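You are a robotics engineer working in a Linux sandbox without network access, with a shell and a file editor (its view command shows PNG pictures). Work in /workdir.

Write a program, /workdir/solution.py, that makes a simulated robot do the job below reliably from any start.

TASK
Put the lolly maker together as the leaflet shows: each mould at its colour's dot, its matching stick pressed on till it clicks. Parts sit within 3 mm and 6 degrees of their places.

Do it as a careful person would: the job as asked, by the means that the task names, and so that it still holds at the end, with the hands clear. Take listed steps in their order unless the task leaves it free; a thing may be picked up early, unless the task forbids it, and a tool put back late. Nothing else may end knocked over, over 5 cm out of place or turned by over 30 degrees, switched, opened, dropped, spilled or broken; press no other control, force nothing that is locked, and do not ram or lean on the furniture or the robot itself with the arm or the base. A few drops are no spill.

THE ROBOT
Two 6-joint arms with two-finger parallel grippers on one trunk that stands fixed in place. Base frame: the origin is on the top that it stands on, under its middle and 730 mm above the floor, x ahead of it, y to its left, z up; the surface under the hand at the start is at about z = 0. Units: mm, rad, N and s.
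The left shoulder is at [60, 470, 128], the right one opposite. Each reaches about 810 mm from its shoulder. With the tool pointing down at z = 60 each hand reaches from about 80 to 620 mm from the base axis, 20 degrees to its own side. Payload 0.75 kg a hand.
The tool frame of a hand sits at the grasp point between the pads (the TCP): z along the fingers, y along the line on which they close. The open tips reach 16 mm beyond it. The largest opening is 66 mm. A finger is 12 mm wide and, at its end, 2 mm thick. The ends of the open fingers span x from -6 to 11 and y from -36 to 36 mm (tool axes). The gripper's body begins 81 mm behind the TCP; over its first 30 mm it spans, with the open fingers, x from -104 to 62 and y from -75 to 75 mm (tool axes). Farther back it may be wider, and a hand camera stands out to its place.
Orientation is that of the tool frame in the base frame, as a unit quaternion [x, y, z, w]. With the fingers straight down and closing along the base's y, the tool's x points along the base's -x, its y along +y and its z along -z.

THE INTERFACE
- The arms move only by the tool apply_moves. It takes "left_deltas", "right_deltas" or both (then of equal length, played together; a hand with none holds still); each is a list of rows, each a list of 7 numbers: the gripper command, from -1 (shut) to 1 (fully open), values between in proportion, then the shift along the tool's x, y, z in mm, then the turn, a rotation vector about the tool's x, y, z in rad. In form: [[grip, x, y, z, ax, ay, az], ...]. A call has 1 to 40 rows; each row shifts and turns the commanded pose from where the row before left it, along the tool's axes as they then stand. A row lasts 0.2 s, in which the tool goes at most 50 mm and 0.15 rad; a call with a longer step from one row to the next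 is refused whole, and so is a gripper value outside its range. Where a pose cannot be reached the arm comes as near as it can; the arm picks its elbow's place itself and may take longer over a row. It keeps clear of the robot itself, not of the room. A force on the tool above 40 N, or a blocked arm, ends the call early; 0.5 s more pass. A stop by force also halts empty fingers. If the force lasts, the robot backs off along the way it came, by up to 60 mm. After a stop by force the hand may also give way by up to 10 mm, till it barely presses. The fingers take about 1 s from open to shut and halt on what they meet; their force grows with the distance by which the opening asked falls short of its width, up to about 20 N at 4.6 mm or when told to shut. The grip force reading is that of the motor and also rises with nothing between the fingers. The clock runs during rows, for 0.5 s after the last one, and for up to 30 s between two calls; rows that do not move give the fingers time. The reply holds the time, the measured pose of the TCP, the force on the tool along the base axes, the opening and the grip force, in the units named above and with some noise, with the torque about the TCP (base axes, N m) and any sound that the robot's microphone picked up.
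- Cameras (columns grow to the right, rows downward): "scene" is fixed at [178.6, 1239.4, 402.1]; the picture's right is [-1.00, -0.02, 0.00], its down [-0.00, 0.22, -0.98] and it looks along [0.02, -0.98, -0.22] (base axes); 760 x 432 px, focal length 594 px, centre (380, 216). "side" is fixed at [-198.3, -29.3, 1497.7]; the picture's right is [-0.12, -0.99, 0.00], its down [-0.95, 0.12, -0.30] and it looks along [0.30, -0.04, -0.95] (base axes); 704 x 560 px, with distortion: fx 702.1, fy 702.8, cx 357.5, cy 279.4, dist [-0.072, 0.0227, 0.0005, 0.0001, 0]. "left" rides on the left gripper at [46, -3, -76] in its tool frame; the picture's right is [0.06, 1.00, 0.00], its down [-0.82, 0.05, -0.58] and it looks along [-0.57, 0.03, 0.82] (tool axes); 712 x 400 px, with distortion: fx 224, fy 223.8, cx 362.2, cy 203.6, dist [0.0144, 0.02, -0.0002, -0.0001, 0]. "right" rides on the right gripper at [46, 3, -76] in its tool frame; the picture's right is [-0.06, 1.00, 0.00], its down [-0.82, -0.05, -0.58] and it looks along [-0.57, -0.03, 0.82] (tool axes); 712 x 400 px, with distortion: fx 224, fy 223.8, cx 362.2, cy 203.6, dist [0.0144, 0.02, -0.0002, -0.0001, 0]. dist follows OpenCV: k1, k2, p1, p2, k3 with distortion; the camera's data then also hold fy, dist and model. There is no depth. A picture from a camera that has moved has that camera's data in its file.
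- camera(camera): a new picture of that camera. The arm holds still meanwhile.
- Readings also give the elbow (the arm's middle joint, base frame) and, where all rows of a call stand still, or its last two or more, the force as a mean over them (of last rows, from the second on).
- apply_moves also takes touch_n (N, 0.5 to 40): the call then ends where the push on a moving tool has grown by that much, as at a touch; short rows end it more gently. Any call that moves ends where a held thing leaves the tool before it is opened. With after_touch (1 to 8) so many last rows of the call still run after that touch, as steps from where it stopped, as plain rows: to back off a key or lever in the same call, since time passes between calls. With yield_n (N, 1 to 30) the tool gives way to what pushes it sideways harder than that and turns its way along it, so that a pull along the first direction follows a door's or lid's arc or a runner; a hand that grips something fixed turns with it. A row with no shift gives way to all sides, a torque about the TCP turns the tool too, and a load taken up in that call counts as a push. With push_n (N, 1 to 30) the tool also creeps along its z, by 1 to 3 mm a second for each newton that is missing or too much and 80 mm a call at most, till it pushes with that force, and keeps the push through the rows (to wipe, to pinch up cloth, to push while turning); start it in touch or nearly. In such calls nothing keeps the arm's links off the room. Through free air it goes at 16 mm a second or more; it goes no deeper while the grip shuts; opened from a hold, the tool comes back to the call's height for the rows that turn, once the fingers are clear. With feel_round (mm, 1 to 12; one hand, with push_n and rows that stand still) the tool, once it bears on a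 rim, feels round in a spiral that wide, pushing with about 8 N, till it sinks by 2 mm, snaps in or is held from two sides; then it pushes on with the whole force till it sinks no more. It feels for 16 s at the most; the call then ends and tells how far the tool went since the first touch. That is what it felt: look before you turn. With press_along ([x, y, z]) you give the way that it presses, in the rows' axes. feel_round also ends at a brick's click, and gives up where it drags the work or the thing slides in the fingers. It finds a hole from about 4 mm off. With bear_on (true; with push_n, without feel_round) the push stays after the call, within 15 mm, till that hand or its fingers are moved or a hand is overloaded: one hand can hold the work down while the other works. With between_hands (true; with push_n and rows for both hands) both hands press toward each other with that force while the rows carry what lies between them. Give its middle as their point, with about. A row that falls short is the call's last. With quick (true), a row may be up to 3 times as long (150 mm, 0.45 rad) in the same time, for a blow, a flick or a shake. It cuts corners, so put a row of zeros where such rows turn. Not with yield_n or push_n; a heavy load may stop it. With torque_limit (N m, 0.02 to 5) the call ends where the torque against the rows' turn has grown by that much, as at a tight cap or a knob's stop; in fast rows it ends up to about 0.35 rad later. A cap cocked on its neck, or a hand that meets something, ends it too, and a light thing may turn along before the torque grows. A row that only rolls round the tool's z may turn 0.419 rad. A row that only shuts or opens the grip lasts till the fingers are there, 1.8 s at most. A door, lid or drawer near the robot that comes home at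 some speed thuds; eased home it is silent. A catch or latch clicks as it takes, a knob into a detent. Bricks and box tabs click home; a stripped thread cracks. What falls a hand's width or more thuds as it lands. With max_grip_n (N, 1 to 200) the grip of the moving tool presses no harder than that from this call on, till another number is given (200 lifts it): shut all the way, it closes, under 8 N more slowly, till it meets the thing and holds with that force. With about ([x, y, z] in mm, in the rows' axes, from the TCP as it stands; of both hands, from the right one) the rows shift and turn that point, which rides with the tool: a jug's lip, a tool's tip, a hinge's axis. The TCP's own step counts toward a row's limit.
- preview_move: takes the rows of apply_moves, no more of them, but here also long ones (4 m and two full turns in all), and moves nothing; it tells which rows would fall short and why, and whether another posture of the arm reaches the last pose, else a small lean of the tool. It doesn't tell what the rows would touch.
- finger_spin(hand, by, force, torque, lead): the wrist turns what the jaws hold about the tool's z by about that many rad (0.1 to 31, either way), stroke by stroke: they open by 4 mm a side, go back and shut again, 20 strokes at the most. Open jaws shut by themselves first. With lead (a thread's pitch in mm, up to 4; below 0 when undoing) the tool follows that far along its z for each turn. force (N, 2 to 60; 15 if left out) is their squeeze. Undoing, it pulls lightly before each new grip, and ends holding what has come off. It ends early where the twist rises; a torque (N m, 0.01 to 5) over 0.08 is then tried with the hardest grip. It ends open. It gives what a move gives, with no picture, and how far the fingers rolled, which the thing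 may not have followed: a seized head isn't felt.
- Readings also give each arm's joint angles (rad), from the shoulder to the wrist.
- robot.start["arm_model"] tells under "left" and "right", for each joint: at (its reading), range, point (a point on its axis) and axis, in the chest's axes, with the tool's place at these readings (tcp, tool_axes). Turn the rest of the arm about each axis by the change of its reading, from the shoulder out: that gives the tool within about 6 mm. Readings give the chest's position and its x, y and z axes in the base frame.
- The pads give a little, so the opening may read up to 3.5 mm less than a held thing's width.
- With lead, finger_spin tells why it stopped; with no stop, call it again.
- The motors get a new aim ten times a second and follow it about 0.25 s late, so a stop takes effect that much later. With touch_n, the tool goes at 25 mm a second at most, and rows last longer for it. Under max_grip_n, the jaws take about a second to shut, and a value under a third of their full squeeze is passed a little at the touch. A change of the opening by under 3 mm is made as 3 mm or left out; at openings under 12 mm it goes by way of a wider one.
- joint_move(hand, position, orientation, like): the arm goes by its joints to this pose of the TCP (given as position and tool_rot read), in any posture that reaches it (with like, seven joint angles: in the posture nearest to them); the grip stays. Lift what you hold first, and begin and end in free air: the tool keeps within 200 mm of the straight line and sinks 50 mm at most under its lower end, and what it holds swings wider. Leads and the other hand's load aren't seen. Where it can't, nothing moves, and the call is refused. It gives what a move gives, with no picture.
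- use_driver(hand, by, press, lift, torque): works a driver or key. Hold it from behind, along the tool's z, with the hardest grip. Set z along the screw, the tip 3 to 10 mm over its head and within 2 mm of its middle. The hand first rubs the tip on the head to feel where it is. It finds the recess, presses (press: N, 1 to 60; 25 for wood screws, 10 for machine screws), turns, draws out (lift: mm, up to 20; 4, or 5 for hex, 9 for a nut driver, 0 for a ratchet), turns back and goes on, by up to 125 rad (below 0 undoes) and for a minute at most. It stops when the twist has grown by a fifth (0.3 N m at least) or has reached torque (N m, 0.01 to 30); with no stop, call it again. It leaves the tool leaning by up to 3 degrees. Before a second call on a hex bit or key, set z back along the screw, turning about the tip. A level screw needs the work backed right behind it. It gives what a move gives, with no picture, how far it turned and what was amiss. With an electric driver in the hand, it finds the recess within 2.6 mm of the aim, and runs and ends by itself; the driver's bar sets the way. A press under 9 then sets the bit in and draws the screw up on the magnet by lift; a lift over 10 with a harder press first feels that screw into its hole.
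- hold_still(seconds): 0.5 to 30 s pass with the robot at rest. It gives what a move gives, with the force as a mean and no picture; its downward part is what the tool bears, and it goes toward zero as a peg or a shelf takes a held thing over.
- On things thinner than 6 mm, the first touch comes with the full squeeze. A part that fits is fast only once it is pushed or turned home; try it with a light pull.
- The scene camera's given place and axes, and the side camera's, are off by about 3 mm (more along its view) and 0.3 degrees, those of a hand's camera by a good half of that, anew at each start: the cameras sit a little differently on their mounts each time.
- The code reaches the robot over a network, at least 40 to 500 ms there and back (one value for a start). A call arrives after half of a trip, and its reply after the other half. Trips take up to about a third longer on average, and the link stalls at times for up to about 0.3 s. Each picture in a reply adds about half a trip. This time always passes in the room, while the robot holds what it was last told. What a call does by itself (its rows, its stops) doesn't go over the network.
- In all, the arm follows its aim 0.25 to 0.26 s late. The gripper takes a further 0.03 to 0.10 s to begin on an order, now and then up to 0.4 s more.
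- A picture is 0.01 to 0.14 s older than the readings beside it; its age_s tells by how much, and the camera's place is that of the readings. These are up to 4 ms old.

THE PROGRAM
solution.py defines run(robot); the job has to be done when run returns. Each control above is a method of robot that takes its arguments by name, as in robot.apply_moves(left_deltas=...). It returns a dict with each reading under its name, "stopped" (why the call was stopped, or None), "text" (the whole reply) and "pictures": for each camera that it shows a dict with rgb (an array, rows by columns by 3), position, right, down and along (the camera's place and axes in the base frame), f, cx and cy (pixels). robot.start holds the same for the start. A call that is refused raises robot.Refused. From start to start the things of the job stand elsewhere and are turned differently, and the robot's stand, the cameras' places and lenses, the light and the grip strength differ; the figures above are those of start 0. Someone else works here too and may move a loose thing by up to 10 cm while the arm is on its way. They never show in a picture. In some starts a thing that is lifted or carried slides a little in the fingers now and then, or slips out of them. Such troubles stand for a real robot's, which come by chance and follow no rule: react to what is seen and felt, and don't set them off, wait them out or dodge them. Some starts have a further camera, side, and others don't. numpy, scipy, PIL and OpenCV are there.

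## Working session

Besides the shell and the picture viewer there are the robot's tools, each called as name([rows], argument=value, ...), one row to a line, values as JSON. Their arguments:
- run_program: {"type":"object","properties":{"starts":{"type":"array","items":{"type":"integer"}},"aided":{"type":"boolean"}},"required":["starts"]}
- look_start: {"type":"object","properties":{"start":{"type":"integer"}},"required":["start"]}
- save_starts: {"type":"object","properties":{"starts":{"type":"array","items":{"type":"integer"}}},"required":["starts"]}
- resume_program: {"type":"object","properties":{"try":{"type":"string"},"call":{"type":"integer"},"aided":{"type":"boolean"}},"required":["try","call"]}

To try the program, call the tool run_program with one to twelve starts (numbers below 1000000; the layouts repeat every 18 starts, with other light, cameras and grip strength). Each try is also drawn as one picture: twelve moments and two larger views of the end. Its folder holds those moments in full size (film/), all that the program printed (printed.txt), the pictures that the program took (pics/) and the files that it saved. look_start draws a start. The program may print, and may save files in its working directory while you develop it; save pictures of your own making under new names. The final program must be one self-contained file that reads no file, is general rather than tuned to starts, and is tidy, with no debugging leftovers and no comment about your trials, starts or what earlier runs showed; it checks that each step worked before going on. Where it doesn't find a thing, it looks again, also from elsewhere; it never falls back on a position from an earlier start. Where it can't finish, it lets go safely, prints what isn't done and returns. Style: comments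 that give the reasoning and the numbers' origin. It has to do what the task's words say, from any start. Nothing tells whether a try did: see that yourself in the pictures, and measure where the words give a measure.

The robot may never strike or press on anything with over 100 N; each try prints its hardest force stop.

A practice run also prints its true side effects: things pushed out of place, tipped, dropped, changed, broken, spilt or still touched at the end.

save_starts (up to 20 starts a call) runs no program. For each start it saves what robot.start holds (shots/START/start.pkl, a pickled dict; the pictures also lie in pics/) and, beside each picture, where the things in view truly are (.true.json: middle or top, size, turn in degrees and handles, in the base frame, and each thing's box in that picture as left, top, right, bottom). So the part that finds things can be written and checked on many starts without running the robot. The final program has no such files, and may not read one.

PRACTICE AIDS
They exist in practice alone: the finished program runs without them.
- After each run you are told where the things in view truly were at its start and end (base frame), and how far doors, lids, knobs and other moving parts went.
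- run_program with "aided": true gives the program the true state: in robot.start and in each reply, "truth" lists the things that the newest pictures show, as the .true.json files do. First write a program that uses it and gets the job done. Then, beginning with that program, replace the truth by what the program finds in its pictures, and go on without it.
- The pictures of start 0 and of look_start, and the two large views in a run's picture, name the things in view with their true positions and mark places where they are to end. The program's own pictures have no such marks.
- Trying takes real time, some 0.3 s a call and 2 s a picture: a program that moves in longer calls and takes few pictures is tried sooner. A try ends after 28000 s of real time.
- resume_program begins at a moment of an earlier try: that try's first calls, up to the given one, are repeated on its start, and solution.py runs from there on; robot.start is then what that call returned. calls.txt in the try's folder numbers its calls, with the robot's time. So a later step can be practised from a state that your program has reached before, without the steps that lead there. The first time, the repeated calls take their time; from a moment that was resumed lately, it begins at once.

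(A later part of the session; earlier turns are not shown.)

```bash
cd /workdir && cat src/25_kin.py src/30_vision.py
```

```text
# ------------------------------------------------------------------------------------------------
# An arm's kinematics and calibration.
# ------------------------------------------------------------------------------------------------

# From arm_model: the elbow's place from the shoulder, the forearm, and from the wrist to the TCP.
ELBOW, FOREARM, HAND = (59.5, 0, 300.0), 300.0, 199.7
UPPER_ARM, CRANK = norm(ELBOW), np.arctan2(ELBOW[0], ELBOW[2])
# The hand cameras' nominal places in the tool frame: position, then rotation vector.
MOUNTS = {"left": (46.88, -2.41, -75.65, -0.4903, -0.4609, 1.4601),
          "right": (47.00, 3.57, -75.50, -0.4690, -0.4983, 1.5748)}
# How far off the calibration's numbers may be: six joint zeros, the arm's foot, the camera's mount.
SPREAD = np.r_[[1.5 * DEG] * 3, [3 * DEG] * 3, [3] * 3, [0.5 * DEG] * 3, [2] * 3, [0.25 * DEG] * 3]
# The joints' ranges, narrowed so that the elbow never straightens and the wrist never flips: any
# straight way between two such postures can then be followed.
LOWEST = np.array([-2.0, -1.6, 0.55, -2.3, 0.3, -2.9])
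HIGHEST = np.array([2.0, 1.15, 2.9, 2.3, 2.1, 2.9])


def forward(q):
    """The tool's pose from the shoulder, for the joints in the order in which they are built."""
    return (turn("z", q[0]) @ turn("y", q[1]) @ shift(*ELBOW) @ turn("y", q[2]) @ shift(z=FOREARM)
            @ turn("z", q[3]) @ turn("y", q[4]) @ shift(z=HAND) @ turn("z", q[5]))


def inverse(tool):
    """The joints for a pose from the shoulder, elbow up and wrist unflipped; None beyond reach."""
    wrist = tool[:3, 3] - HAND * tool[:3, 2]
    bend = (wrist @ wrist - UPPER_ARM ** 2 - FOREARM ** 2) / (2 * UPPER_ARM * FOREARM)
    if abs(bend) > 1:
        return None
    bend = np.arccos(bend)
    lean = (np.arctan2(np.hypot(wrist[0], wrist[1]), wrist[2])
            - np.arctan2(FOREARM * np.sin(bend), UPPER_ARM + FOREARM * np.cos(bend)))
    waist = np.arctan2(wrist[1], wrist[0])
    rest = (turn("z", waist) @ turn("y", lean + bend)).T @ tool
    return np.array([waist, lean - CRANK, bend + CRANK, np.arctan2(rest[1, 2], rest[0, 2]),
                     np.arccos(np.clip(rest[2, 2], -1, 1)), np.arctan2(rest[2, 1], -rest[2, 0])])


class Kinematics:
    """Turns joint readings into true poses and back."""

    def __init__(self, start, side):
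        self.side = side
        self.shoulder = shift(*np.round(np.add(start["chest position"], start["arm_model"][side]["point"][1])))
        self.set_errors(np.zeros(18))

    def set_errors(self, errors):
        self.errors = errors
        self.foot = self.shoulder @ twist(errors[6:12])
        self.from_foot = inv(self.foot)
        self.mount = twist(errors[12:]) @ twist(MOUNTS[self.side])

    def tool(self, q):
        return self.foot @ forward(q + self.errors[:6])

    def solve(self, tool):
        """The readings at which the tool truly has this pose; None if the arm shouldn't go there."""
        q = inverse(self.from_foot @ tool)
        if q is not None:
            q = q - self.errors[:6]
            if np.all((LOWEST < q) & (q < HIGHEST)):
                return q
        return None

    def viewpoints(self, point, distance):
        """Postures from which the camera sees a point well, each with the way from it to the camera."""
        # 12 degrees off the fingers' direction lies in the part of the picture that they leave free.
        aimed = inv(shift(*self.mount[:3, 3]) @ turn("y", -12 * DEG) @ shift(z=distance))
        leans = [(0, 0), *itertools.product((22 * DEG, 44 * DEG), np.arange(8) * 45 * DEG)]
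        for (lean, heading), spin in itertools.product(leans, np.arange(8) * 45 * DEG):
            sight = shift(*point) @ turn("z", heading) @ turn("y", lean) @ turn("z", spin) @ DOWN
            q = self.solve(sight @ aimed)
            if q is not None:
                yield q, -sight[:3, 2]

    def joints_at_camera(self, camera):
        """A picture's given pose tells the joints more finely than their rounded readings do."""
        axes = Rotation.from_matrix(camera[:3, :3]).as_matrix()
        return inverse(inv(self.shoulder) @ pose(axes, camera[:3, 3]) @ inv(twist(MOUNTS[self.side])))


# ------------------------------------------------------------------------------------------------
# Seeing. A thing is measured by fitting its shape's silhouette to the edges in hand pictures.
# ------------------------------------------------------------------------------------------------

# Per colour: its hue, the half width of its hue band (degrees) and its least saturation. The wood
# (hue 31, saturation up to 0.65) is what holds orange to so high a saturation.
HUES = {"red": (0, 12, 0.38), "orange": (23, 10, 0.69), "yellow": (49, 10, 0.42),
        "green": (110, 35, 0.28), "purple": (278, 30, 0.28)}
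# Layers of a picture are kept as bytes, with this value for 1.
UNIT = 36
# Corners of a finger in the tool frame, y counted from its pad; triangulated in its pictures.
FINGER = np.array([(8, 0, 16), (-2, 0, 16), (8, 1.5, 16), (-2, 1.5, 16), (-23, 5, -56),
                   (19, 6, -38), (19, 22, -38), (-23, 24, -56)], float)
KNUCKLE = np.array([(x, y, z) for y in (6, 24)
                    for x, z in ((18, -38), (27, -46), (31, -53), (26, -66), (-23, -56), (-23, -66))])


class View:
    """One picture of a hand camera, freed of distortion."""

    def __init__(self, arm, picture, opening):
        self.arm, self.opening = arm, opening
        axes = np.array([picture["right"], picture["down"], picture["along"]]).T
        self.joints = arm.joints_at_camera(pose(axes, picture["position"]))
        # The given centre counts from the picture's corner, OpenCV from the first pixel's middle.
        self.focal = np.array([picture["f"], picture.get("fy", picture["f"])])
        self.centre = np.array([picture["cx"], picture["cy"]]) - 0.5
        matrix = np.eye(3)
        matrix[[0, 1], [0, 1]], matrix[:2, 2] = self.focal, self.centre
        height, width = picture["rgb"].shape[:2]
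        self.size = np.array([width, height])
        maps = cv2.initUndistortRectifyMap(matrix, np.array(picture.get("dist", np.zeros(5))), None,
                                           matrix, (width, height), cv2.CV_32FC1)
        self.rgb = cv2.remap(picture["rgb"], *maps, cv2.INTER_CUBIC)
        self.framed = ((maps[0] > 2) & (maps[0] < width - 3) & (maps[1] > 2) & (maps[1] < height - 3))
        self.layers = {}
        self.update()

    def update(self):
        """Takes over the arm's present calibration."""
        self.tool = self.arm.tool(self.joints)
        self.camera = self.tool @ self.arm.mount
        self.blind = (~self.framed).astype(np.uint8)
        for corners, side in itertools.product((FINGER, KNUCKLE), (1, -1)):
            self.cover(self.blind, apply(self.tool, (corners + [0, self.opening / 2, 0]) * [1, side, 1]))
        self.blind = cv2.dilate(self.blind, np.ones((7, 7), np.uint8))

    def project(self, points):
        local = (points - self.camera[:3, 3]) @ self.camera[:3, :3]
        return local[..., :2] / np.maximum(local[..., 2:], 5) * self.focal + self.centre

    def on_level(self, pixels, z):
        """Where the rays through pixels meet the level z."""
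        flat = (np.atleast_2d(pixels) - self.centre) / self.focal
        rays = np.c_[flat, np.ones(len(flat))] @ self.camera[:3, :3].T
        return self.camera[:3, 3] + rays * ((z - self.camera[2, 3]) / np.minimum(rays[:, 2:], -1e-3))

    def cover(self, mask, points):
        hull = cv2.convexHull(np.round(self.project(points).clip(-5000, 5000)).astype(np.int32))
        cv2.fillConvexPoly(mask, hull, 1)

    @staticmethod
    def read(image, pixels, outside=0):
        """An image's values at an array of pixel places."""
        flat = np.reshape(pixels, (-1, 2)).astype(np.float32)
        # OpenCV takes maps of limited side length only, so the places go in rows of 1024.
        grid = np.resize(flat, (len(flat) // 1024 + 1, 1024, 2))
        values = cv2.remap(image, grid, None, cv2.INTER_LINEAR, borderValue=(outside,) * 3)
        values = values.reshape(-1, *image.shape[2:])[:len(flat)]
        return values.reshape(*np.shape(pixels)[:-1], *image.shape[2:])

    def sees(self, pixels):
        return self.read(self.blind, pixels, 1) == 0

    def layer(self, colour):
        """An image that is higher by about UNIT on things of this colour than beside them."""
        if colour not in self.layers:
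            rgb = cv2.GaussianBlur(self.rgb.astype(np.float32), (0, 0), 0.6)
            hue, saturation, value = cv2.split(cv2.cvtColor(rgb, cv2.COLOR_RGB2HSV))
            if colour in HUES:
                middle, width, least = HUES[colour]
                off = np.abs((hue - middle + 180) % 360 - 180)
                layer = (ramp(off, width + 2, width - 2) * ramp(value, 12, 24)
                         * ramp(saturation, least - 0.05, least + 0.05))
                # Highlights leave thin pale streaks.
                layer = cv2.morphologyEx(layer, cv2.MORPH_CLOSE, np.ones((5, 5), np.uint8))
            elif colour == "wood":
                layer = (np.abs(hue - 31) < 7) & (np.abs(saturation - 0.52) < 0.17) & (value > 45)
            else:
                # White plastic is some 1.6 times as bright as the tray, in its weakest channel.
                layer = 2 * np.log(rgb.min(2) / 10 + 1)
                if colour == "thin white":
                    layer = cv2.morphologyEx(layer, cv2.MORPH_TOPHAT, np.ones((27, 27), np.uint8))
                    layer = ramp(layer, 0.3, 0.7) * ramp(saturation, 0.3, 0.2)
            self.layers[colour] = np.round(layer * UNIT).astype(np.uint8)
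        return self.layers[colour]

    def shows(self, colour, points):
        """How much of a colour the picture has at points in the room, and which of them it sees."""
        pixels = self.project(points)
        return self.read(self.layer(colour), pixels) / UNIT, self.sees(pixels)

    def patches(self, colour, level, taken=0):
        """Each patch of a colour: its middle, its area in mm2 if it lay on that level, and its mask."""
        layer = self.layer(colour)
        solid_part = (layer > UNIT / 2) & (self.blind | taken == 0)
        count, labels, stats, _ = cv2.connectedComponentsWithStats(solid_part.astype(np.uint8))
        for label in np.flatnonzero(stats[1:count, cv2.CC_STAT_AREA] > 15) + 1:
            mask = cv2.dilate((labels == label).astype(np.uint8), np.ones((3, 3), np.uint8))
            moments = cv2.moments(layer * mask)
            middle = np.array([moments["m10"], moments["m01"]]) / moments["m00"]
            corner, *sides = self.on_level(middle + [(0, 0), (1, 0), (0, 1)], level)
            yield middle, moments["m00"] / UNIT * norm(np.cross(*(sides - corner))), mask

    def depths(self, points):
        """An image of how near a cloud of points comes, with the gaps between the points closed."""
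        column, row = np.round(self.project(points)).astype(int).T
        depth = (points - self.camera[:3, 3]) @ self.camera[:3, 2]
        inside = (depth > 20) & (column >= 0) & (column < self.size[0]) & (row >= 0) & (row < self.size[1])
        image = np.full(self.size[::-1], 5000, np.float32)
        np.minimum.at(image, (row[inside], column[inside]), depth[inside].astype(np.float32))
        return cv2.erode(image, np.ones((7, 7), np.uint8))

    def mask(self, shape, place, scale=1):
        """Where a shape covers the picture, with scale pixels for each of the picture's."""
        eye = apply(inv(place), self.camera[:3, 3])
        front = np.einsum("ij,ij->i", shape.normals, eye - shape.centres) > 0
        pixels = (self.project(apply(place, shape.vertices)).clip(-2000, 2000) + 0.5) * scale - 0.5
        mask = np.zeros(self.size[::-1] * scale, np.uint8)
        for face in np.round(pixels * 8).astype(np.int32)[shape.faces[front]]:
            cv2.fillConvexPoly(mask, face, 1, shift=3)
        return mask, front

    def silhouette(self, shape, place):
        """Points along a shape's outline in this picture, 3 pixels apart, with outward normals."""
        mask, front = self.mask(shape, place, 2)
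        edges = shape.edges[front[shape.edges[:, 2]] != front[shape.edges[:, 3]]]
        ends = apply(place, shape.vertices[np.where(front[edges[:, 2:3]], edges[:, :2], edges[:, 1::-1])])
        pixels = self.project(ends).clip(-2000, 2000)
        along = pixels[:, 1] - pixels[:, 0]
        length = norm(along, axis=1) + 1e-9
        passed = np.cumsum(length)
        at = np.arange(1.5, length.sum(), 3.0)
        index = np.searchsorted(passed, at)
        back = ((passed[index] - at) / length[index])[:, None]
        points = ends[index, 0] * back + ends[index, 1] * (1 - back)
        normals = along[index, ::-1] / length[index, None] * [-1, 1]
        pixels = self.project(points)
        keep = self.sees(pixels)
        for out in (1.5, 3):
            keep &= self.read(mask, (pixels + out * normals) * 2 + 0.5) == 0
        return points[keep], pixels[keep], normals[keep]

    def edge_offsets(self, colour, pixels, normals, reach):
        """How far out along each normal the colour ends, and whether it does within reach."""
        steps = np.arange(-reach - 2, reach + 2.1, 0.5)
        line = pixels[:, None] + steps[:, None] * normals[:, None]
        sums = np.cumsum(self.read(self.layer(colour), line) / UNIT, axis=1)
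        drop = np.minimum((2 * sums[:, 4:-4] - sums[:, :-8] - sums[:, 8:]) / 4, 1)
        drop[~self.sees(line[:, 4:-4])] = 0
        best = np.argmax(drop * (1 - 0.35 * np.abs(steps[4:-4]) / reach), axis=1)
        found = drop[np.arange(len(best)), best] > 0.3
        rough = steps[4:-4][best] + 0.25
        # Blur shifts a colour's border by up to a pixel, but not the steepest change of the picture.
        near = np.arange(-2, 2.1, 0.5)
        line = pixels[:, None] + (rough[:, None] + near)[..., None] * normals[:, None]
        rgb = self.read(self.rgb, line).astype(float)
        change = rgb[:, 2:] - rgb[:, :-2]
        slope = np.einsum("ijk,ik->ij", change, change.sum(1))
        weight = np.maximum(slope - 0.5 * slope.max(1, keepdims=True), 0) + 1e-9
        return rough + weight @ near[1:-1] / weight.sum(1), found

    def evidence(self, parts, place, pivot, reach, screen):
        """Normal equations for the twist about a pivot that brings silhouettes onto their edges.

        parts holds (shape, colour) pairs; screen holds the depths of what else may be in front.
        Also returns how many points of the silhouettes are in sight, and how many lie on an edge.
        """
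        rows, offsets, in_sight = [np.zeros((0, 6))], [np.zeros(0)], 0
        for shape, colour in parts:
            points, pixels, normals = self.silhouette(shape, place)
            depth = (points - self.camera[:3, 3]) @ self.camera[:3, 2]
            clear = self.read(screen, pixels) > depth - 6
            points, pixels, normals, depth = points[clear], pixels[clear], normals[clear], depth[clear]
            if len(points) == 0:
                continue
            offset, found = self.edge_offsets(colour, pixels, normals, reach)
            slope = np.c_[normals * self.focal, -np.sum(normals * (pixels - self.centre), axis=1)]
            slope = (slope / np.maximum(depth, 5)[:, None]) @ self.camera[:3, :3].T @ pivot[:3, :3]
            rows.append(np.c_[slope, np.cross(apply(inv(pivot), points), slope)][found])
            offsets.append(offset[found])
            in_sight += len(points)
        rows, offsets = np.vstack(rows), np.concatenate(offsets)
        # Neighbouring edge points err alike, so each counts as if it were good to a pixel only.
        weight = 1 / (1 + (offsets / (0.25 * reach)) ** 2)
        matrix, vector = (rows.T * weight) @ rows, (rows.T * weight) @ offsets
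        # No picture tells more than its own place is known: the joints read in steps of 1.5 mrad.
        limit = inv(np.eye(6) + matrix * np.repeat([0.25, 0.04 * DEG], 3) ** 2)
        return limit @ matrix, limit @ vector, in_sight, int(np.sum(np.abs(offsets) < 1.2))

    def votes(self, colour, taken):
        """Per pixel: 1 for a colour, -1 for the ground, about 0 for whatever could hide that colour."""
        hiding = np.max([self.layer(other) for other in (*HUES, "thin white") if other != colour], axis=0)
        votes = np.minimum((2.0 * self.layer(colour) + 0.75 * hiding) / UNIT - 1, 1).astype(np.float32)
        votes[(self.blind | taken) > 0] = 0
        return votes

    def poll(self, votes, shape, place):
        """The sum of the votes that a shape covers, in mm2."""
        bodies = [np.round(self.project(apply(place, body[::2]))).astype(np.int32) for body in shape.bodies]
        low = np.clip(np.min([body.min(0) for body in bodies], axis=0), 0, self.size - 1)
        high = np.clip(np.max([body.max(0) for body in bodies], axis=0) + 1, low + 1, self.size)
        mask = np.zeros((high - low)[::-1], np.uint8)
        for body in bodies:
            cv2.fillConvexPoly(mask, cv2.convexHull((body - low).astype(np.int32)), 1)
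        depth = (apply(place, shape.middle) - self.camera[:3, 3]) @ self.camera[:3, 2]
        return np.sum(votes[low[1]:high[1], low[0]:high[0]] * mask) * depth ** 2 / self.focal.prod()
```

```bash
cd /workdir && cat src/40_arm.py src/45_room.py src/50_scene.py
```

```text
# ------------------------------------------------------------------------------------------------
# Moving an arm.
# ------------------------------------------------------------------------------------------------

WIDE_OPEN = 66.0
# Friction leaves each joint short of its command. Reading less command, measured at mid reach:
# first after the reading has grown, then after it has fallen. Each arm goes on learning its own.
LAG = np.array([[-2, 3, 0, -3, -5, -3], [3, 36, 12, 4, 4, 3]]) / 1000
LAG_RANGE = np.array([8, 18, 14, 8, 10, 8]) / 1000
# Joints slip in steps of some 3 mrad, so errors under these aren't worth turning round for.
SLACK = np.array([1.2, 6, 2, 2, 2, 3]) / 1000


class Setback(Exception):
    """A step didn't go as meant; it can be begun again from a new look."""


class Arm(Kinematics):
    def __init__(self, robot, side):
        super().__init__(robot.start, side)
        self.robot, self.asked_opening = robot, WIDE_OPEN
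        self.lag, self.falling = LAG.copy(), np.zeros(6, int)
        self.sign = 1 if side == "left" else -1
        # The part in the fingers, and its pose in the tool frame.
        self.load, self.held = None, None
        self.take_in(robot.start)
        self.command, self.command_known = self.joints, False

    def take_in(self, reply):
        self.reply = reply
        # The left arm's waist and its two rolling joints count the other way round.
        signs = [-self.sign, 1, 1, -self.sign, 1, -self.sign]
        self.joints = np.delete(reply[f"{self.side}_joint angles"], 2) * signs
        self.opening = reply[f"{self.side}_opening"]
        self.force = np.array(reply[f"{self.side}_ft_force"])

    def pose(self):
        return self.tool(self.joints)

    def look(self):
        return View(self, self.robot.camera(camera=self.side)["pictures"][self.side], self.opening)

    def play(self, commands, **options):
        """Sends the command through a list of postures, one row for each."""
        rows = []
        for command in commands:
            step = difference(inv(forward(self.command)) @ forward(command), np.eye(4))
            rows.append([2 * self.asked_opening / WIDE_OPEN - 1, *step.tolist()])
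            self.command = command
        for first in range(0, len(rows), 40):
            self.take_in(self.robot.apply_moves(**{f"{self.side}_deltas": rows[first:first + 40]}, **options))
            if self.reply["stopped"]:
                # After a stop the robot commands about the pose that it measures.
                self.command, self.command_known = self.joints, False
                raise Setback(self.reply["stopped"])

    def renew_command(self):
        """Rows are relative to the command; a joint move, made in free air, sets that exactly."""
        if not self.command_known:
            self.command = self.joints - self.lag[0]
            tool = self.shoulder @ forward(self.command)
            self.take_in(self.robot.joint_move(hand=self.side, position=tool[:3, 3].tolist(),
                                               orientation=Rotation.from_matrix(tool[:3, :3]).as_quat().tolist(),
                                               like=self.reply[f"{self.side}_joint angles"]))
            self.command_known = True

    def move(self, postures, pace, touching=False):
        """Goes through postures at pace mm a row, leading each joint by its lag."""
        aims, at = [self.command], self.joints
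        for q in postures:
            falling = (q < at).astype(int)
            moving = np.abs(q - at) > np.where(falling == self.falling, 0.001, SLACK)
            turning = moving & (falling != self.falling)
            self.falling = np.where(moving, falling, self.falling)
            lag = self.lag[self.falling, range(6)]
            if turning.any() and np.abs(q - at).max() > 0.01:
                # Taking up the slack first makes all joints set off together.
                aims.append(np.where(turning, at - lag, aims[-1]))
            aims.append(np.where(moving, q - lag, aims[-1]))
            at = np.where(moving, q, at)
        commands = []
        for start, end in zip(aims, aims[1:]):
            commands += between(start, end, pace)
        self.play(commands)
        # What stops the tool short by contact says nothing about the joints' friction.
        if not touching or norm((self.pose() - self.tool(postures[-1]))[:3, 3]) < 2.5:
            self.lag[self.falling, range(6)] += 0.6 * moving * np.clip(self.joints - at, -0.012, 0.012)
            self.lag = np.clip(self.lag, LAG - LAG_RANGE, LAG + LAG_RANGE)

    def line(self, target, pace=12, touching=False):
        """Takes the tool straight to a pose."""
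        start = self.pose()
        gap = difference(target, start)
        count = int(max(norm(gap[:3]) / 20, norm(gap[3:]) / 0.1)) + 1
        postures = [self.solve(nudged(start, gap * (k + 1) / count)) for k in range(count)]
        if postures[-1] is None:
            raise Setback("the pose is out of reach")
        self.move([q for q in postures if q is not None], pace, touching)

    def settle(self, target, points=((0, 0, 12),), tolerance=0.7):
        """Goes to a pose, and corrects till points of the tool frame stand over their places."""
        for _ in range(8):
            self.line(target)
            error = apply(self.pose(), points) - apply(target, points)
            if norm(error[:, :2], axis=1).max() < tolerance and np.abs(error[:, 2]).max() < 3:
                break

    def feel(self, target, way, distance, step=7):
        """Comes to a pose along a direction, in short steps; tells whether nothing held the tool up."""
        for left in np.linspace(distance, 0, int(distance / step) + 2)[1:]:
            aim = shift(*-left * way) @ target
            self.line(aim, touching=True)
            # Friction makes up to 2.5 mm; the joints give 4 mm under some 10 N.
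            if (aim - self.pose())[:3, 3] @ way > 4:
                return False
        return True

    def set_fingers(self, opening, **options):
        self.asked_opening = opening
        self.play([self.command] * 3, **options)


def between(start, end, pace):
    """Evenly spaced postures up to end, within pace mm and well within a row's 0.15 rad."""
    tools = np.array([forward(q) for q in np.linspace(start, end, 9)])
    length = norm(np.diff(tools[:, :3, 3], axis=0), axis=1).max()
    angle = max(norm(difference(b, a)[3:]) for a, b in zip(tools, tools[1:]))
    count = int(8 * max(length / pace, angle / 0.12)) + 1
    return list(np.linspace(start, end, count + 1)[1:])


# ------------------------------------------------------------------------------------------------
# Keeping clear of things.
# ------------------------------------------------------------------------------------------------

def box(xs, ys, zs):
    return np.array(list(itertools.product(xs, ys, zs)), float)


# The hand behind its fingers, in the tool frame: the rail, the camera, the bracket across from it
# and the wrist. They fill the outline that the robot's description gives.
HAND_BODY = [box((-25, 25), (-76, 76), (-111, -55)), box((25, 64), (-25, 25), (-115, -68)),
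             box((-107, -25), (-28, 28), (-150, -98)), box((-42, 42), (-42, 42), (-245, -111))]
BODY_PLANES, FINGER_PLANES = ([np.unique(ConvexHull(corners).equations.round(6), axis=0) for corners in pieces]
                              for pieces in (HAND_BODY, (FINGER, KNUCKLE)))
# More room than this makes no difference.
AMPLE = 30.0


class Room:
    """Measures how far a hand and its load stay from a cloud of points and from the floor."""

    def __init__(self, points, floor):
        self.floor, self.tree = floor, cKDTree(points)
        self.columns = np.vstack([points.T, np.ones(len(points))])

    def round_hand(self, tool, opening):
        finger = FINGER + [0, opening / 2, 0]
        corners = apply(tool, np.vstack([finger, finger * [1, -1, 1], *HAND_BODY]))
        gap = min(np.min(corners[:, 2] - self.floor(corners)), AMPLE)
        if gap < -10:
            return gap
        x, y, z, _ = local = inv(tool) @ self.columns
        # Both fingers are checked as one, by folding the points over the hand's middle plane.
        np.abs(y, out=y)
        reach = max(gap, 0)
        local = local[:, (y < 76 + reach) & (z < 16 + reach) & (x < 64 + reach) & (x > -107 - reach)]
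        folded = local - [[0], [opening / 2], [0], [0]]
        return min((planes @ points).max(0).min(initial=gap)
                   for points, pieces in ((local, BODY_PLANES), (folded, FINGER_PLANES)) for planes in pieces)

    def round_load(self, points):
        return min(self.tree.query(points, distance_upper_bound=AMPLE)[0].min(), AMPLE)


# ------------------------------------------------------------------------------------------------
# What is where on the table.
# ------------------------------------------------------------------------------------------------

# The table is mapped in cells of 2.5 mm.
CELL, MAP_CORNER, MAP_SIZE = 2.5, np.array([20.0, -780.0]), (272, 624)
CELLS = np.dstack([*(MAP_CORNER[:, None, None] + CELL * np.indices(MAP_SIZE)), np.zeros(MAP_SIZE)])
# Nothing stands higher than a stick in its holder, but for the leaflet at the back of the table.
TALLEST = 120.0
# The robot's own camera pole, and the foot plate and turret of each arm.
ROBOT = np.vstack([outline(z, radius, radius, x=x, y=y)
                   for x, y, radius, top in ((0, 0, 50, 500), (60, 470, 105, 20), (60, 470, 75, 190),
                                             (60, -470, 105, 20), (60, -470, 75, 190))
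                   for z in np.arange(top, 0, -15)])
# How things come to rest, as tilts about y. A stick lies on its cap and its handle or its blade.
ATTITUDES = {"mould": np.array([0, 90]) * DEG, "stick": np.array([0, 108, 77]) * DEG}
SHAPES = {"base": BASE, "frame": FRAME, "mould": MOULD, "stick": STICK, "holders": HOLDERS}


def spread(x, y, z, about_x, about_y, about_z):
    return np.array([x, y, z, about_x * DEG, about_y * DEG, about_z * DEG])


def flat_pose(x, y, heading):
    return shift(x, y) @ turn("z", heading)


def dots_in(view, orders):
    """The longest row of the base's dots in a picture: its colour order, and the dots' slots and pixels."""
    # A dot has 172 mm2, of which blur can leave a third in its full colour.
    spots = [(colour, pixel, view.on_level(pixel, PLATE_TOP)[0]) for colour in HUES
             for pixel, area, mask in view.patches(colour, PLATE_TOP)
             if 50 < area < 250 and not np.any(mask & view.blind)]
    best = (None, [], [])
    for order, (a, b) in itertools.product(orders, itertools.combinations(spots, 2)):
        slots = order.index(b[0]) - order.index(a[0])
        if slots and abs(norm(b[2] - a[2]) / abs(slots) - PITCH) < 0.15 * PITCH:
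            step = (b[2] - a[2]) / slots
            row = [(order.index(colour), pixel) for colour, pixel, point in spots
                   if norm(point - a[2] - step * (order.index(colour) - order.index(a[0]))) < 7]
            if len(row) > max(2, len(best[1])):
                best = (order, *map(np.array, zip(*row)))
    return best


def base_at(view, slots, pixels):
    """The base's pose from some of its dots."""
    (step_x, step_y, _), middle = np.polyfit(slots - 2, view.on_level(pixels, PLATE_TOP), 1)
    return shift(*middle[:2]) @ turn("z", np.arctan2(step_y, step_x)) @ shift(y=-DOT_SIDE)


def overhead(views, colour, z):
    """A map of a colour at a height, from all pictures that see it, the nearer ones counting more."""
    total, weights = np.zeros(MAP_SIZE), np.zeros(MAP_SIZE)
    for view in views:
        values, seen = view.shows(colour, CELLS + [0, 0, z])
        weight = seen * (300 / norm(CELLS + [0, 0, z] - view.camera[:3, 3], axis=2)) ** 3
        total, weights = total + weight * values, weights + weight
    return np.divide(total, weights, out=np.full(MAP_SIZE, np.nan), where=weights > 0.05)


def best_match(chart, inside, beside, headings, allowed=True):
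    """The level pose at which a map is highest over some points against others, and by how much."""
    chart = np.nan_to_num(chart - np.nanmedian(chart)).astype(np.float32)
    half = int(max(norm(points[:, :2], axis=1).max() for points in (inside, beside)) / CELL) + 2
    best = (-np.inf, None)
    for heading in headings:
        kernel = np.zeros((2 * half + 1,) * 2, np.float32)
        for points, sign in ((inside, 1), (beside, -1)):
            cells = np.round(apply(turn("z", heading), points)[:, :2] / CELL).astype(int) + half
            np.add.at(kernel, tuple(cells.T), sign / len(points))
        scores = np.where(allowed, cv2.filter2D(chart, -1, kernel, borderType=cv2.BORDER_CONSTANT), -np.inf)
        if scores.max() > best[0]:
            best = (scores.max(), flat_pose(*CELLS.reshape(-1, 3)[scores.argmax(), :2], heading))
    return best


def field(low_x, high_x, half_y, hole=(0, 0, 0)):
    """Points that fill a level rectangle, but for a smaller one given in the same way."""
    x, y = np.mgrid[low_x:high_x:2.0, -half_y:half_y:2.0].reshape(2, -1) + 1
    return np.c_[x, y, 0 * x][(x < hole[0]) | (x > hole[1]) | (np.abs(y) > hole[2])]


class Thing:
    def __init__(self, kind, colour="white"):
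        self.kind, self.colour, self.shape = kind, colour, SHAPES[kind]
        self.name = kind if colour == "white" else f"{colour} {kind}"
        self.parts = [(self.shape, colour)]
        self.place = None

    def points(self):
        return apply(self.place, self.shape.points)

    def middle(self):
        return apply(self.place, self.shape.middle)


class Scene:
    def __init__(self):
        self.base, self.frame, self.holders = Thing("base"), Thing("frame"), Thing("holders")
        self.moulds, self.sticks = [], []
        self.fixtures, self.trays, self.before_leaflet = ROBOT, [], None

    def set_order(self, order):
        self.order = order
        self.moulds, self.sticks = ([Thing(kind, colour) for colour in order] for kind in ("mould", "stick"))
        self.base.parts = list(zip(DOTS, order))

    def others(self, *but):
        return [thing for thing in (self.base, self.frame, self.holders, *self.moulds, *self.sticks)
                if thing.place is not None and thing not in but]

    def cloud(self, *but):
        return np.vstack([self.fixtures] + [thing.points() for thing in self.others(*but)])

    def floor(self, points):
        """How high the floor is under points; before the survey, how high things there may be."""
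        if self.before_leaflet is None:
            return np.interp(points[:, 0], (490, 580), (TALLEST, LEAFLET_TOP))
        level = np.zeros(len(points))
        for tray in self.trays:
            level[(np.abs(apply(inv(tray), points)[:, :2]) < TRAY_HALF).all(1)] = TRAY_FLOOR
        return level

    def room(self, thing=None):
        """The room without one thing. If that lies on the floor, it tells the floor's height there."""
        raised = 0
        if thing is not None and thing.place is not None:
            points = thing.points()
            raised = np.min(points[:, 2] - self.floor(points))
        return Room(self.cloud(thing), lambda points: self.floor(points) + raised * (abs(raised) < 3))

    def twins(self, thing):
        return [other for other in self.others(thing) if other.colour == thing.colour != "white"]

    def fit(self, thing, views, guess, doubt, pivot=None, reach=6):
        """Fits a thing's pose to pictures, from a guess that may be off by doubt about a pivot.

        Returns the pose, how many points of its outline are in sight, and what share lies on edges.
        """
        pivot = shift(*apply(guess, thing.shape.middle)) if pivot is None else pivot
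        cloud, screens = self.cloud(thing), []
        for view in views:
            screens.append(view.depths(cloud))
            # No edge shows against a thing of the same colour, even if that is behind.
            for twin in self.twins(thing):
                screens[-1][view.depths(twin.points()) < 1000] = 0
        moved, place = np.zeros(6), guess
        for reach in (reach, reach, max(0.7 * reach, 3), 3, 3, 2):
            matrix, vector, in_sight, on_edge = map(sum, zip(*(
                view.evidence(thing.parts, place, pivot @ shift(*moved[:3]), reach, screen)
                for view, screen in zip(views, screens))))
            moved += np.linalg.solve(matrix + np.diag(doubt ** -2.0), vector - moved / doubt ** 2)
            place = pivot @ twist(moved) @ inv(pivot) @ guess
        return place, in_sight, on_edge / max(in_sight, 1)

    @staticmethod
    def best_views(views, point, count):
        """The pictures that show most of the space round a point, the near ones first."""
        ball = point + box(*[(-25, 0, 25)] * 3)
        worth = [view.sees(view.project(ball)).mean() ** 2 / norm(view.camera[:3, 3] - point) for view in views]
        return [views[k] for k in np.argsort(worth)[::-1][:count] if worth[k] > 0.2 / 600]

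    def seeds(self, views, votes, colour):
        """Points where the rays through a colour's patches meet that colour in other pictures too."""
        found = []
        for view in views:
            for pixel, area, _ in view.patches(colour, 20, taken=votes[view] == 0):
                ray = np.vstack([view.on_level(pixel, z) for z in np.arange(8, 135, 4)])
                support = sum(other.read(votes[other], other.project(ray)) for other in views)
                point = ray[np.argmax(np.convolve(support, np.ones(5), "same"))]
                cell = np.round((point[:2] - MAP_CORNER) / CELL).astype(int)
                on_table = np.all((cell >= 0) & (cell < MAP_SIZE)) and self.before_leaflet[tuple(cell)]
                if area > 250 and support.max() > 1.5 and on_table:
                    found.append((support.max() * area, point))
        seeds = []
        for _, point in sorted(found, key=lambda seed: -seed[0]):
            if all(norm(point - seed) > 15 for seed in seeds):
                seeds.append(point)
        return seeds[:6]

    def find_coloured(self, thing, views):
        """Tries a mould or stick in each attitude and heading at each patch of its colour."""
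        votes = {view: view.votes(thing.colour, sum(view.depths(twin.points()) < 1000 for twin in self.twins(thing)))
                 for view in views}

        def poll(place, near):
            return np.mean([view.poll(votes[view], thing.shape, place) for view in near])

        tries = []
        for seed in self.seeds(views, votes, thing.colour):
            near = self.best_views(views, seed, 5)
            for tilt in ATTITUDES[thing.kind] if len(near) > 1 else ():
                def placed(numbers):
                    return shift(*numbers[:3]) @ turn("z", numbers[3]) @ turn("y", tilt) @ shift(*-thing.shape.middle)

                best = np.r_[seed, 0]
                for step in (8, 8, 4, 4, 2):
                    # All round first, then a step each way along x, y and z.
                    turns = np.arange(0, 360, 20) if step == 8 else np.array([0, -2, 2]) * step
                    for moves in (np.outer(turns, [0, 0, 0, DEG]),
                                  *(np.outer([0, -step, step], axis) for axis in np.eye(4)[:3])):
                        best = max(best + moves, key=lambda numbers: poll(placed(numbers), near))
                tries.append((poll(placed(best), near), placed(best), near))
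        fits = []
        for _, place, near in sorted(tries, key=lambda one: -one[0])[:3]:
            place, in_sight, share = self.fit(thing, near, place, spread(8, 8, 8, 12, 12, 15))
            if in_sight > 40 and share > 0.5:
                fits.append((poll(place, near) * share, place))
        return max(fits, key=lambda pair: pair[0])[1] if fits else None

    def find_frame(self, views):
        top = FRAME.points[FRAME.points[:, 2] > 31.5]
        around = field(-140, 140, 42)
        around = around[cKDTree(top[:, :2]).query(around[:, :2])[0] > 5]
        _, place = best_match(overhead(views, "thin white", 33), top, around, np.arange(0, 180, 3) * DEG,
                              self.before_leaflet)
        place = shift(z=3) @ place
        near = {view for x in (-100, 0, 100) for view in self.best_views(views, apply(place, (x, 0, 25)), 3)}
        place, in_sight, share = self.fit(self.frame, list(near), place, spread(6, 6, 4, 3, 2, 3), reach=4)
        return place if share > 0.5 else None

    def find_fixtures(self, views):
        """Maps what is only in the way: the leaflet, the two trays and the sticks' holders."""
        _, leaflet = best_match(overhead(views, "white", 0), field(0, 70, 210), field(-30, 70, 240, (0, 70, 210)),
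                                np.arange(-15, 16, 2) * DEG, CELLS[..., 0] > 380)
        depth, across, _ = np.moveaxis(apply(inv(leaflet), CELLS), 2, 0)
        self.before_leaflet = (depth < -5) | (np.abs(across) > 215)
        not_wood = 1 - overhead(views, "wood", 3)
        inside = (-TRAY_HALF[0], *TRAY_HALF)
        self.trays = [best_match(not_wood, field(*inside, np.multiply(inside, 0.8)), field(*np.multiply(inside, 1.1), inside),
                                 np.arange(-20, 21, 2) * DEG, self.before_leaflet & (side * CELLS[..., 1] > 100))[1]
                      for side in (1, -1)]
        self.fixtures = np.vstack([ROBOT, apply(leaflet, LEAFLET), *(apply(tray, RIM.points) for tray in self.trays)])
        # The holders may be on either tray, either way round.
        self.holders.place, _, share = max(
            (self.fit(self.holders, self.best_views(views, tray[:3, 3], 6), tray @ way, spread(8, 8, 2, 0.5, 0.5, 3), reach=9)
             for tray in self.trays for way in (np.eye(4), HALF_TURN)), key=lambda fit: fit[2])
```

```bash
cd /workdir && cat src/55_plan.py src/60_job.py
```

```text
# ------------------------------------------------------------------------------------------------
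# Choosing how to take a part and where to put it. One pick and put is a leg. A part that no leg
# brings to its place is first set down where the other hand, or another grasp, can go on with it.
# ------------------------------------------------------------------------------------------------

# pose is the tool's in the part's frame. drop is how far above its place the part is let go.
Grasp = namedtuple("Grasp", "pose width opening cost drop")
Leg = namedtuple("Leg", "cost arm grasp goal final")
# The hand comes and goes along its fingers, from this far back; the camera then sees past them.
STANDOFF = 75.0
# How far each part must come down onto its place: the posts, the ring's height or the blade.
WAY_IN = {"frame": POST_TOP - POST_SHOULDER, "mould": POST_TOP - PLATE_TOP, "stick": 60.0}


def grasps(shape, point, closing, width, tilts, depths, cost, drop=0.0):
    """Grasps at a point of a part, from above or tilted about the line on which the fingers close.

    The fingertips reach one of the depths past that point. Those that hit the part are left out.
    """
    room = Room(shape.points, lambda points: -np.inf)
    for tilt, depth, flip in itertools.product(tilts, depths, (np.eye(4), HALF_TURN)):
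        # The pads' middle is 3 mm along the tool's x, their end 16 mm along its z.
        tool = (shift(*point) @ turn("z", np.pi / 2 * (closing == "x")) @ DOWN @ turn("y", tilt * DEG)
                @ flip @ shift(-3, 0, depth - 16))
        opening = min(width + 12, WIDE_OPEN)
        if min(room.round_hand(tool, gap) for gap in (width + 4, opening)) > 1:
            yield Grasp(tool, width, opening, cost + min(abs(tilt), 45) / 15 + 0.3 * (max(depths) - depth), drop)


def both_ways(*tilts):
    return sorted({sign * tilt for tilt in tilts for sign in (1, -1)})


GRASPS = {
    # The fingers go into two rings and hold the one between, so the long frame can't see-saw.
    "frame": [grasp for k in (0, 1, -1) for grasp in grasps(
        FRAME, (PITCH * k, 0, 28), "x", 59.4, both_ways(0, 15, 30, 45), (9,), 8 * abs(k))],
    "mould": [*grasps(MOULD, (0, 0, 66), "x", 26.9, both_ways(0, 15, 30), (12,), 0),
              *grasps(MOULD, (0, 0, 66), "y", 42.9, both_ways(0, 15, 30, 45, 60, 75, 90), (10, 7), 2)],
    # Only a hand that comes along a stick can press it home. One that comes from the side lets it
    # fall into its mould, from a height at which the hand clears the other moulds.
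    "stick": [*grasps(STICK, (0, 0, 14), "x", 12, both_ways(0, 15, 30), (8,), 0),
              *grasps(STICK, (0, 0, 14), "y", 24, both_ways(0, 15, 30), (8,), 2),
              *grasps(STICK, (0, 0, 16), "y", 24, both_ways(45, 57, 63, 70, 77), (7, 5.5, 4), 3, drop=16),
              *grasps(STICK, (0, 0, 24), "y", 24, both_ways(90, 105), (6, 4), 3, drop=16),
              *grasps(STICK, (0, 0, -28), "y", 13, both_ways(75, 90, 105, 120, 135), (11, 7), 2, drop=np.nan)]}


def strain(q):
    """What a posture costs: a nearly straight elbow follows sluggishly, and a joint's end leaves no play."""
    if q is None:
        return np.inf
    return 10 * max(1 - q[2], 0) + 10 * max(0.3 - np.minimum(q - LOWEST, HIGHEST - q)[3:].min(), 0)


def handling(arm, grasp, place, room, rise):
    """What it costs to take or leave a part at a place, lifting or lowering it by rise."""
    tool = place @ grasp.pose
    way = [tool, tool @ shift(z=-25), tool @ shift(z=-STANDOFF), shift(z=25) @ tool, shift(z=rise) @ tool]
    if any(arm.solve(stop) is None for stop in way):
        return np.inf
    gap = AMPLE
    for stop in way:
        gap = min(gap, room.round_hand(stop, grasp.opening))
        if gap < 1:
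            return np.inf
    return strain(arm.solve(tool)) + 12 / gap


def resting_places(thing, attitude, room):
    """Poses in which a part could be set down on free floor, each with what its crowding costs."""
    footprint = np.unique(np.round(apply(attitude, thing.shape.points) * [0.125, 0.125, 0]), axis=0) * 8
    for x, y, heading in itertools.product(range(120, 451, 30), range(-420, 301, 30), range(0, 360, 30)):
        place = flat_pose(x, y, heading * DEG)
        # The trays' rims are among the things that it has to keep off.
        gap = room.round_load(apply(place, footprint) + [0, 0, TRAY_RIM])
        if gap > 15:
            yield 60 / gap + abs(y) / 300, shift(z=room.floor(place[None, :3, 3])[0]) @ place @ attitude


def stopover(thing, scene, starts, ends):
    """The best leg to a resting place: one of the starts puts it there, one of the ends takes it on."""
    room, bare = scene.room(thing), Room(np.zeros((0, 3)), lambda points: 0)
    attitude = turn("y", 108 * DEG * (thing.kind == "stick"))
    attitude = shift(z=-apply(attitude, thing.shape.vertices)[:, 2].min()) @ attitude
    starts, ends = ([leg for leg in legs if bare.round_hand(attitude @ leg.grasp.pose, leg.grasp.opening) > 1][:12]
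                    for legs in (starts, ends))
    places = []
    for crowding, place in resting_places(thing, attitude, room) if starts and ends else ():
        # Postures are quick to judge, and give a least cost by which to spare most clearance checks.
        sides = [sorted(((leg.cost + strain(leg.arm.solve(place @ leg.grasp.pose)), leg) for leg in legs),
                        key=lambda pair: pair[0]) for legs in (starts, ends)]
        places.append((crowding + sum(side[0][0] for side in sides), crowding, place, sides))
    best = Leg(np.inf, None, None, None, False)
    for least, crowding, place, sides in sorted(places, key=lambda one: one[0])[:150]:
        if least < best.cost:
            (cost, leg), *onward = [
                min(((leg.cost + handling(leg.arm, leg.grasp, place, room, 60), leg) for _, leg in side),
                    key=lambda pair: pair[0]) for side in sides]
            cost += crowding + sum(onward_cost for onward_cost, _ in onward)
            if cost < best.cost:
                best = Leg(cost, leg.arm, leg.grasp, place, False)
    return best


def plan(thing, home, arms, scene, reluctance):
    """The next leg for a part; a stopover is chosen only if it saves more than reluctance."""
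    room = scene.room(thing)
    # A stick that already stands in its mould needs no lift, only a hand that can press.
    inside = thing.kind == "stick" and norm(thing.place[:3, 3] - home[:3, 3]) < 20 and thing.place[2, 2] > 0.8
    way_in = 10 if inside else WAY_IN[thing.kind] + 10
    starts, ends, direct = [], [], []
    for arm, grasp in itertools.product(arms, GRASPS[thing.kind]):
        start = grasp.cost + handling(arm, grasp, thing.place, room, 10 if inside else 70)
        starts.append(Leg(start, arm, grasp, None, False))
        if grasp.drop == 0 or (grasp.drop > 0 and not inside):
            for goal in (shift(z=grasp.drop) @ home @ way for way in (np.eye(4), HALF_TURN)):
                end = handling(arm, grasp, goal, room, way_in - grasp.drop) + grasp.drop / 4
                ends.append(Leg(end + grasp.cost, arm, grasp, goal, True))
                direct.append(Leg(start + end, arm, grasp, goal, True))
    starts, ends, direct = ([leg for leg in sorted(legs, key=lambda leg: leg.cost) if leg.cost < np.inf]
                            for legs in (starts, ends, direct))
    if not starts or not ends:
        raise Setback(f"no hand can {'reach the place of' if starts else 'take'} the {thing.name}")
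    if direct and (inside or direct[0].cost < starts[0].cost + ends[0].cost + reluctance):
        return direct[0]
    # The hand sees its part from either side alike, so one of each pair of ends is enough.
    ends = list({(leg.arm, id(leg.grasp)): leg for leg in ends[::-1]}.values())[::-1]
    relay = stopover(thing, scene, starts, ends)
    if direct and direct[0].cost < relay.cost + reluctance:
        return direct[0]
    if relay.cost == np.inf:
        raise Setback(f"there is no way to bring the {thing.name} to its place")
    return relay


# ------------------------------------------------------------------------------------------------
# The job.
# ------------------------------------------------------------------------------------------------

UP = np.array([0.0, 0.0, 1.0])


class Job:
    def __init__(self, robot):
        self.arms = [Arm(robot, "right"), Arm(robot, "left")]
        self.scene = Scene()
        self.done = []

    # ---- Getting about ----

    def travel(self, arm, goal):
        """Takes an arm and its load through free air to a posture, as high over things as that needs."""
        if goal is None:
            raise Setback("the pose is out of reach")
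        arm.renew_command()
        room = self.scene.room(arm.load)

        def gap(q):
            tool = arm.tool(q)
            gap = room.round_hand(tool, arm.opening)
            if arm.load:
                points = apply(tool @ arm.held, arm.load.shape.points[::7])
                gap = min(gap, room.round_load(points), np.min(points[:, 2] - room.floor(points)))
            return gap

        ends = [(arm.tool(q)[:3, 3], gap(q)) for q in (arm.joints, goal)]
        best, best_spare = None, -np.inf
        # Leaning the shoulder back raises the hand, and can be done at any reach.
        for lifts in sorted(itertools.product((0, 0.1, 0.22, 0.4), repeat=2), key=sum):
            corners = [arm.joints, *(np.maximum(q - [0, lift, 0, 0, 0, 0], LOWEST)
                                     for q, lift in zip((arm.joints, goal), lifts)), goal]
            # The room asked for grows from what the two ends have.
            spare = min(gap(q) - min(25, *(0.8 * end_gap + 0.12 * norm(arm.tool(q)[:3, 3] - end)
                                           for end, end_gap in ends))
                        for a, b in zip(corners, corners[1:]) for q in between(a, b, 15))
            if spare > best_spare:
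                best, best_spare = corners, spare
            if spare > -1:
                break
        if best_spare < -8:
            raise Setback("there is no clear way")
        arm.move([b for a, b in zip(best, best[1:]) if np.any(a != b)] or [goal], 35)

    def park(self, arm):
        parked = arm.solve(shift(300, 480 * arm.sign, 260) @ DOWN)
        if np.abs(parked - arm.joints).max() > 0.1:
            self.travel(arm, parked)

    def make_way_for(self, arm):
        self.park(self.arms[1 - self.arms.index(arm)])

    @staticmethod
    def highest(arm, tool, most):
        """How far, up to most, the arm can raise the tool from a pose."""
        return next((rise for rise in np.arange(most, 0, -5) if arm.solve(shift(z=rise) @ tool) is not None), 0)

    # ---- Calibrating ----

    def sweep(self, arm):
        """Pictures of an arm's half of the table, from the middle outward."""
        self.make_way_for(arm)
        stops = [(195, -25), (245, -8), (335, -5), (370, 15)]
        for y in (90, 300, 510):
            for x, lean in stops:
                self.travel(arm, arm.solve(shift(x, y * arm.sign, 225) @ turn("y", -lean * DEG) @ DOWN))
                yield arm.look()
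            stops.reverse()

    def first_sight_of_base(self):
        """Reads the dots' order; returns the base's rough pose."""
        for arm in self.arms:
            for view in self.sweep(arm):
                order, slots, pixels = dots_in(view, list(itertools.permutations(HUES)))
                if len(slots) == 5:
                    # A row reads the same from either end, but the plate lies on one side of it only.
                    sides = [base_at(view, s, pixels) for s in (slots, 4 - slots)]
                    white = [view.shows("white", apply(side, DOT_PLACES + [0, 25, 0])) for side in sides]
                    if all(seen.sum() > 1 for _, seen in white):
                        side = int(np.argmax([np.median(values[seen]) for values, seen in white]))
                        self.scene.set_order(order[::-1] if side else order)
                        return sides[side]
        raise Setback("the base isn't in sight")

    def calibrate(self):
        """Finds the arms' errors from pictures of the base's dots, taken in very unlike postures."""
        for arm in self.arms:
            arm.set_errors(np.zeros(18))
        base, sightings = self.first_sight_of_base(), []
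        (right, left), room = self.arms, self.scene.room()
        # The first arm looks again at the end, which would show if the base was moved meanwhile.
        for arm, count in ((right, 9), (left, 9), (right, 2)):
            self.make_way_for(arm)
            postures = np.array([q for distance in (210, 270, 340)
                                 for q, _ in arm.viewpoints(apply(base, DOT_PLACES[2]), distance)
                                 if room.round_hand(arm.tool(q), WIDE_OPEN) >= AMPLE])
            chosen = [view.joints for view, _, _ in sightings if view.arm is arm] or [arm.joints]
            tour = []
            for _ in range(count):
                unlike = norm((postures[:, None] - (chosen + tour)) * [3, 2, 2, 1, 1.5, 0.7], axis=2).min(1)
                tour.append(postures[np.argmax(unlike)])
            while tour:
                self.travel(arm, tour.pop(int(np.argmin(norm(np.array(tour) - arm.joints, axis=1)))))
                view = arm.look()
                _, slots, pixels = dots_in(view, [self.scene.order])
                if len(slots):
                    sightings.append((view, slots, pixels))
        misses = self.adjust(base, sightings)
        return misses

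    def adjust(self, base, sightings):
        """Fits both arms' errors and the base's pose; returns how far each picture is off, in pixels."""
        def residuals(numbers):
            for arm, errors in zip(self.arms, numbers[3:].reshape(2, 18)):
                arm.set_errors(errors * SPREAD)
            self.scene.base.place = base @ flat_pose(*(numbers[:3] * [20, 20, 0.05]))
            dots, rows = apply(self.scene.base.place, DOT_PLACES), []
            for view, slots, pixels in sightings:
                view.camera = view.arm.tool(view.joints) @ view.arm.mount
                rows.append((view.project(dots[slots]) - pixels).ravel())
            return rows

        # A dot's middle is good to about 0.3 pixels.
        best = least_squares(lambda numbers: np.r_[np.concatenate(residuals(numbers)) / 0.3, numbers[3:]],
                             np.zeros(39), loss="soft_l1", f_scale=2)
        return np.array([np.abs(row).max() for row in residuals(best.x)])

    # ---- Looking ----

    def survey(self):
        scene = self.scene
        views = [view for arm in self.arms for view in self.sweep(arm)]
        scene.find_fixtures(views)
        scene.frame.place = scene.find_frame(views)
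        for thing in scene.moulds + scene.sticks:
            thing.place = scene.find_coloured(thing, views)

    def measure(self, thing, view, doubt, reach=8):
        """Corrects a thing's pose by a picture, which has to show it about there."""
        place, in_sight, share = self.scene.fit(thing, [view], thing.place, doubt, reach=reach)
        if in_sight > 15:
            if share < 0.5:
                raise Setback(f"the {thing.name} isn't where it was expected")
            thing.place = place

    def measure_load(self, arm, view):
        """Corrects the pose of the part in the fingers. The pads leave it free along x and z and about y."""
        place, in_sight, share = self.scene.fit(arm.load, [view], view.tool @ arm.held, spread(2, 0.7, 2, 1.5, 4, 3),
                                                pivot=view.tool, reach=8)
        if share > 0.5:
            arm.held = inv(view.tool) @ place

    def measure_base(self, view):
        """Corrects the base's pose by its dots; what is on it goes along."""
        base = self.scene.base
        place, in_sight, share = self.scene.fit(base, [view], base.place, spread(3, 3, 1, 0.1, 0.1, 2),
                                                pivot=shift(*apply(base.place, DOT_PLACES[2])))
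        if in_sight > 15 and share > 0.6:
            for thing in self.done:
                thing.place = place @ inv(base.place) @ thing.place
            base.place = place

    def home(self, thing):
        base = self.scene.base.place
        if thing.kind == "frame":
            return base @ shift(z=POST_SHOULDER)
        along = PITCH * (self.scene.order.index(thing.colour) - 2)
        return base @ shift(along, 0, PLATE_TOP + MOULD_HEIGHT * (thing.kind == "stick"))

    # ---- Handling ----

    def take(self, arm, thing, grasp):
        self.make_way_for(arm)
        arm.asked_opening = grasp.opening
        self.travel(arm, arm.solve(thing.place @ grasp.pose @ shift(z=-STANDOFF)))
        self.measure(thing, arm.look(), spread(3, 3, 2, 3, 3, 4))
        arm.settle(thing.place @ grasp.pose @ shift(z=-28), tolerance=1.5)
        self.measure(thing, arm.look(), spread(1.5, 1.5, 1, 2, 2, 2), reach=5)
        tool = thing.place @ grasp.pose
        if not arm.feel(tool, tool[:3, 2], 28):
            raise Setback(f"something holds up the fingers on their way to the {thing.name}")
        arm.set_fingers(0)
        if not -5 < arm.opening - grasp.width < 3:
            raise Setback(f"the fingers didn't close on the {thing.name} as meant")
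        arm.load, arm.held = thing, inv(arm.pose()) @ thing.place
        # The pads have brought it to their middle.
        arm.held = shift(y=-apply(arm.held, grasp.pose[:3, 3])[1]) @ arm.held

    def carry(self, arm, leg):
        """Brings the part in the fingers to its goal."""
        thing = arm.load
        relative = inv(self.home(thing)) @ leg.goal

        def tool(rise=0):
            return shift(z=rise) @ (self.home(thing) @ relative if leg.final else leg.goal) @ inv(arm.held)

        def check():
            view = arm.look()
            self.measure_load(arm, view)
            if leg.final:
                self.measure_base(view)

        way_in = WAY_IN[thing.kind] - leg.grasp.drop if leg.final else 12
        if norm((thing.place - leg.goal)[:3, 3]) < 20:
            way_in = 2
        else:
            arm.line(shift(z=self.highest(arm, arm.pose(), 80)) @ arm.pose(), 10, touching=True)
            self.measure_load(arm, arm.look())
            self.travel(arm, arm.solve(tool(self.highest(arm, tool(), way_in + 50))))
            check()
        arm.settle(tool(way_in + 6), tolerance=1.5)
        check()
        arm.settle(tool(way_in + 4))
        if not arm.feel(tool(-1), -UP, way_in + 5):
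            raise Setback(f"the {thing.name} didn't go down to its place")
        if thing.kind == "stick" and leg.final and not leg.grasp.drop:
            self.press(arm, tool())

    def press(self, arm, tool):
        for depth in np.arange(2, 22, 1.5):
            arm.line(shift(z=-depth) @ tool, touching=True)
            LOG("press", depth, (arm.pose() - tool)[:3, 3], arm.force, arm.reply.get("sound"))
            if "click" in arm.reply["text"] or arm.force[2] > 32:
                break
        arm.line(tool, touching=True)

    def release(self, arm, grasp):
        thing, arm.load = arm.load, None
        thing.place = arm.pose() @ arm.held
        arm.set_fingers(grasp.opening)
        arm.line(arm.pose() @ shift(z=-STANDOFF), touching=True)

    def advance(self, thing, tries):
        """Does one leg with a part."""
        leg = plan(thing, self.home(thing), self.arms, self.scene, 4 + 6 * tries)
        LOG("leg", thing.name, leg)
        self.take(leg.arm, thing, leg.grasp)
        self.carry(leg.arm, leg)
        self.release(leg.arm, leg.grasp)
        if leg.final and leg.grasp.drop:
            thing.place = shift(z=2 - leg.grasp.drop) @ thing.place
        view = leg.arm.look()
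        if leg.final and thing.kind == "frame":
            self.measure_base(view)
            thing.place = self.home(thing)
        else:
            self.measure(thing, view, spread(3, 3, 3, 5, 5, 6))
        if leg.final and not leg.grasp.drop:
            self.done.append(thing)
```

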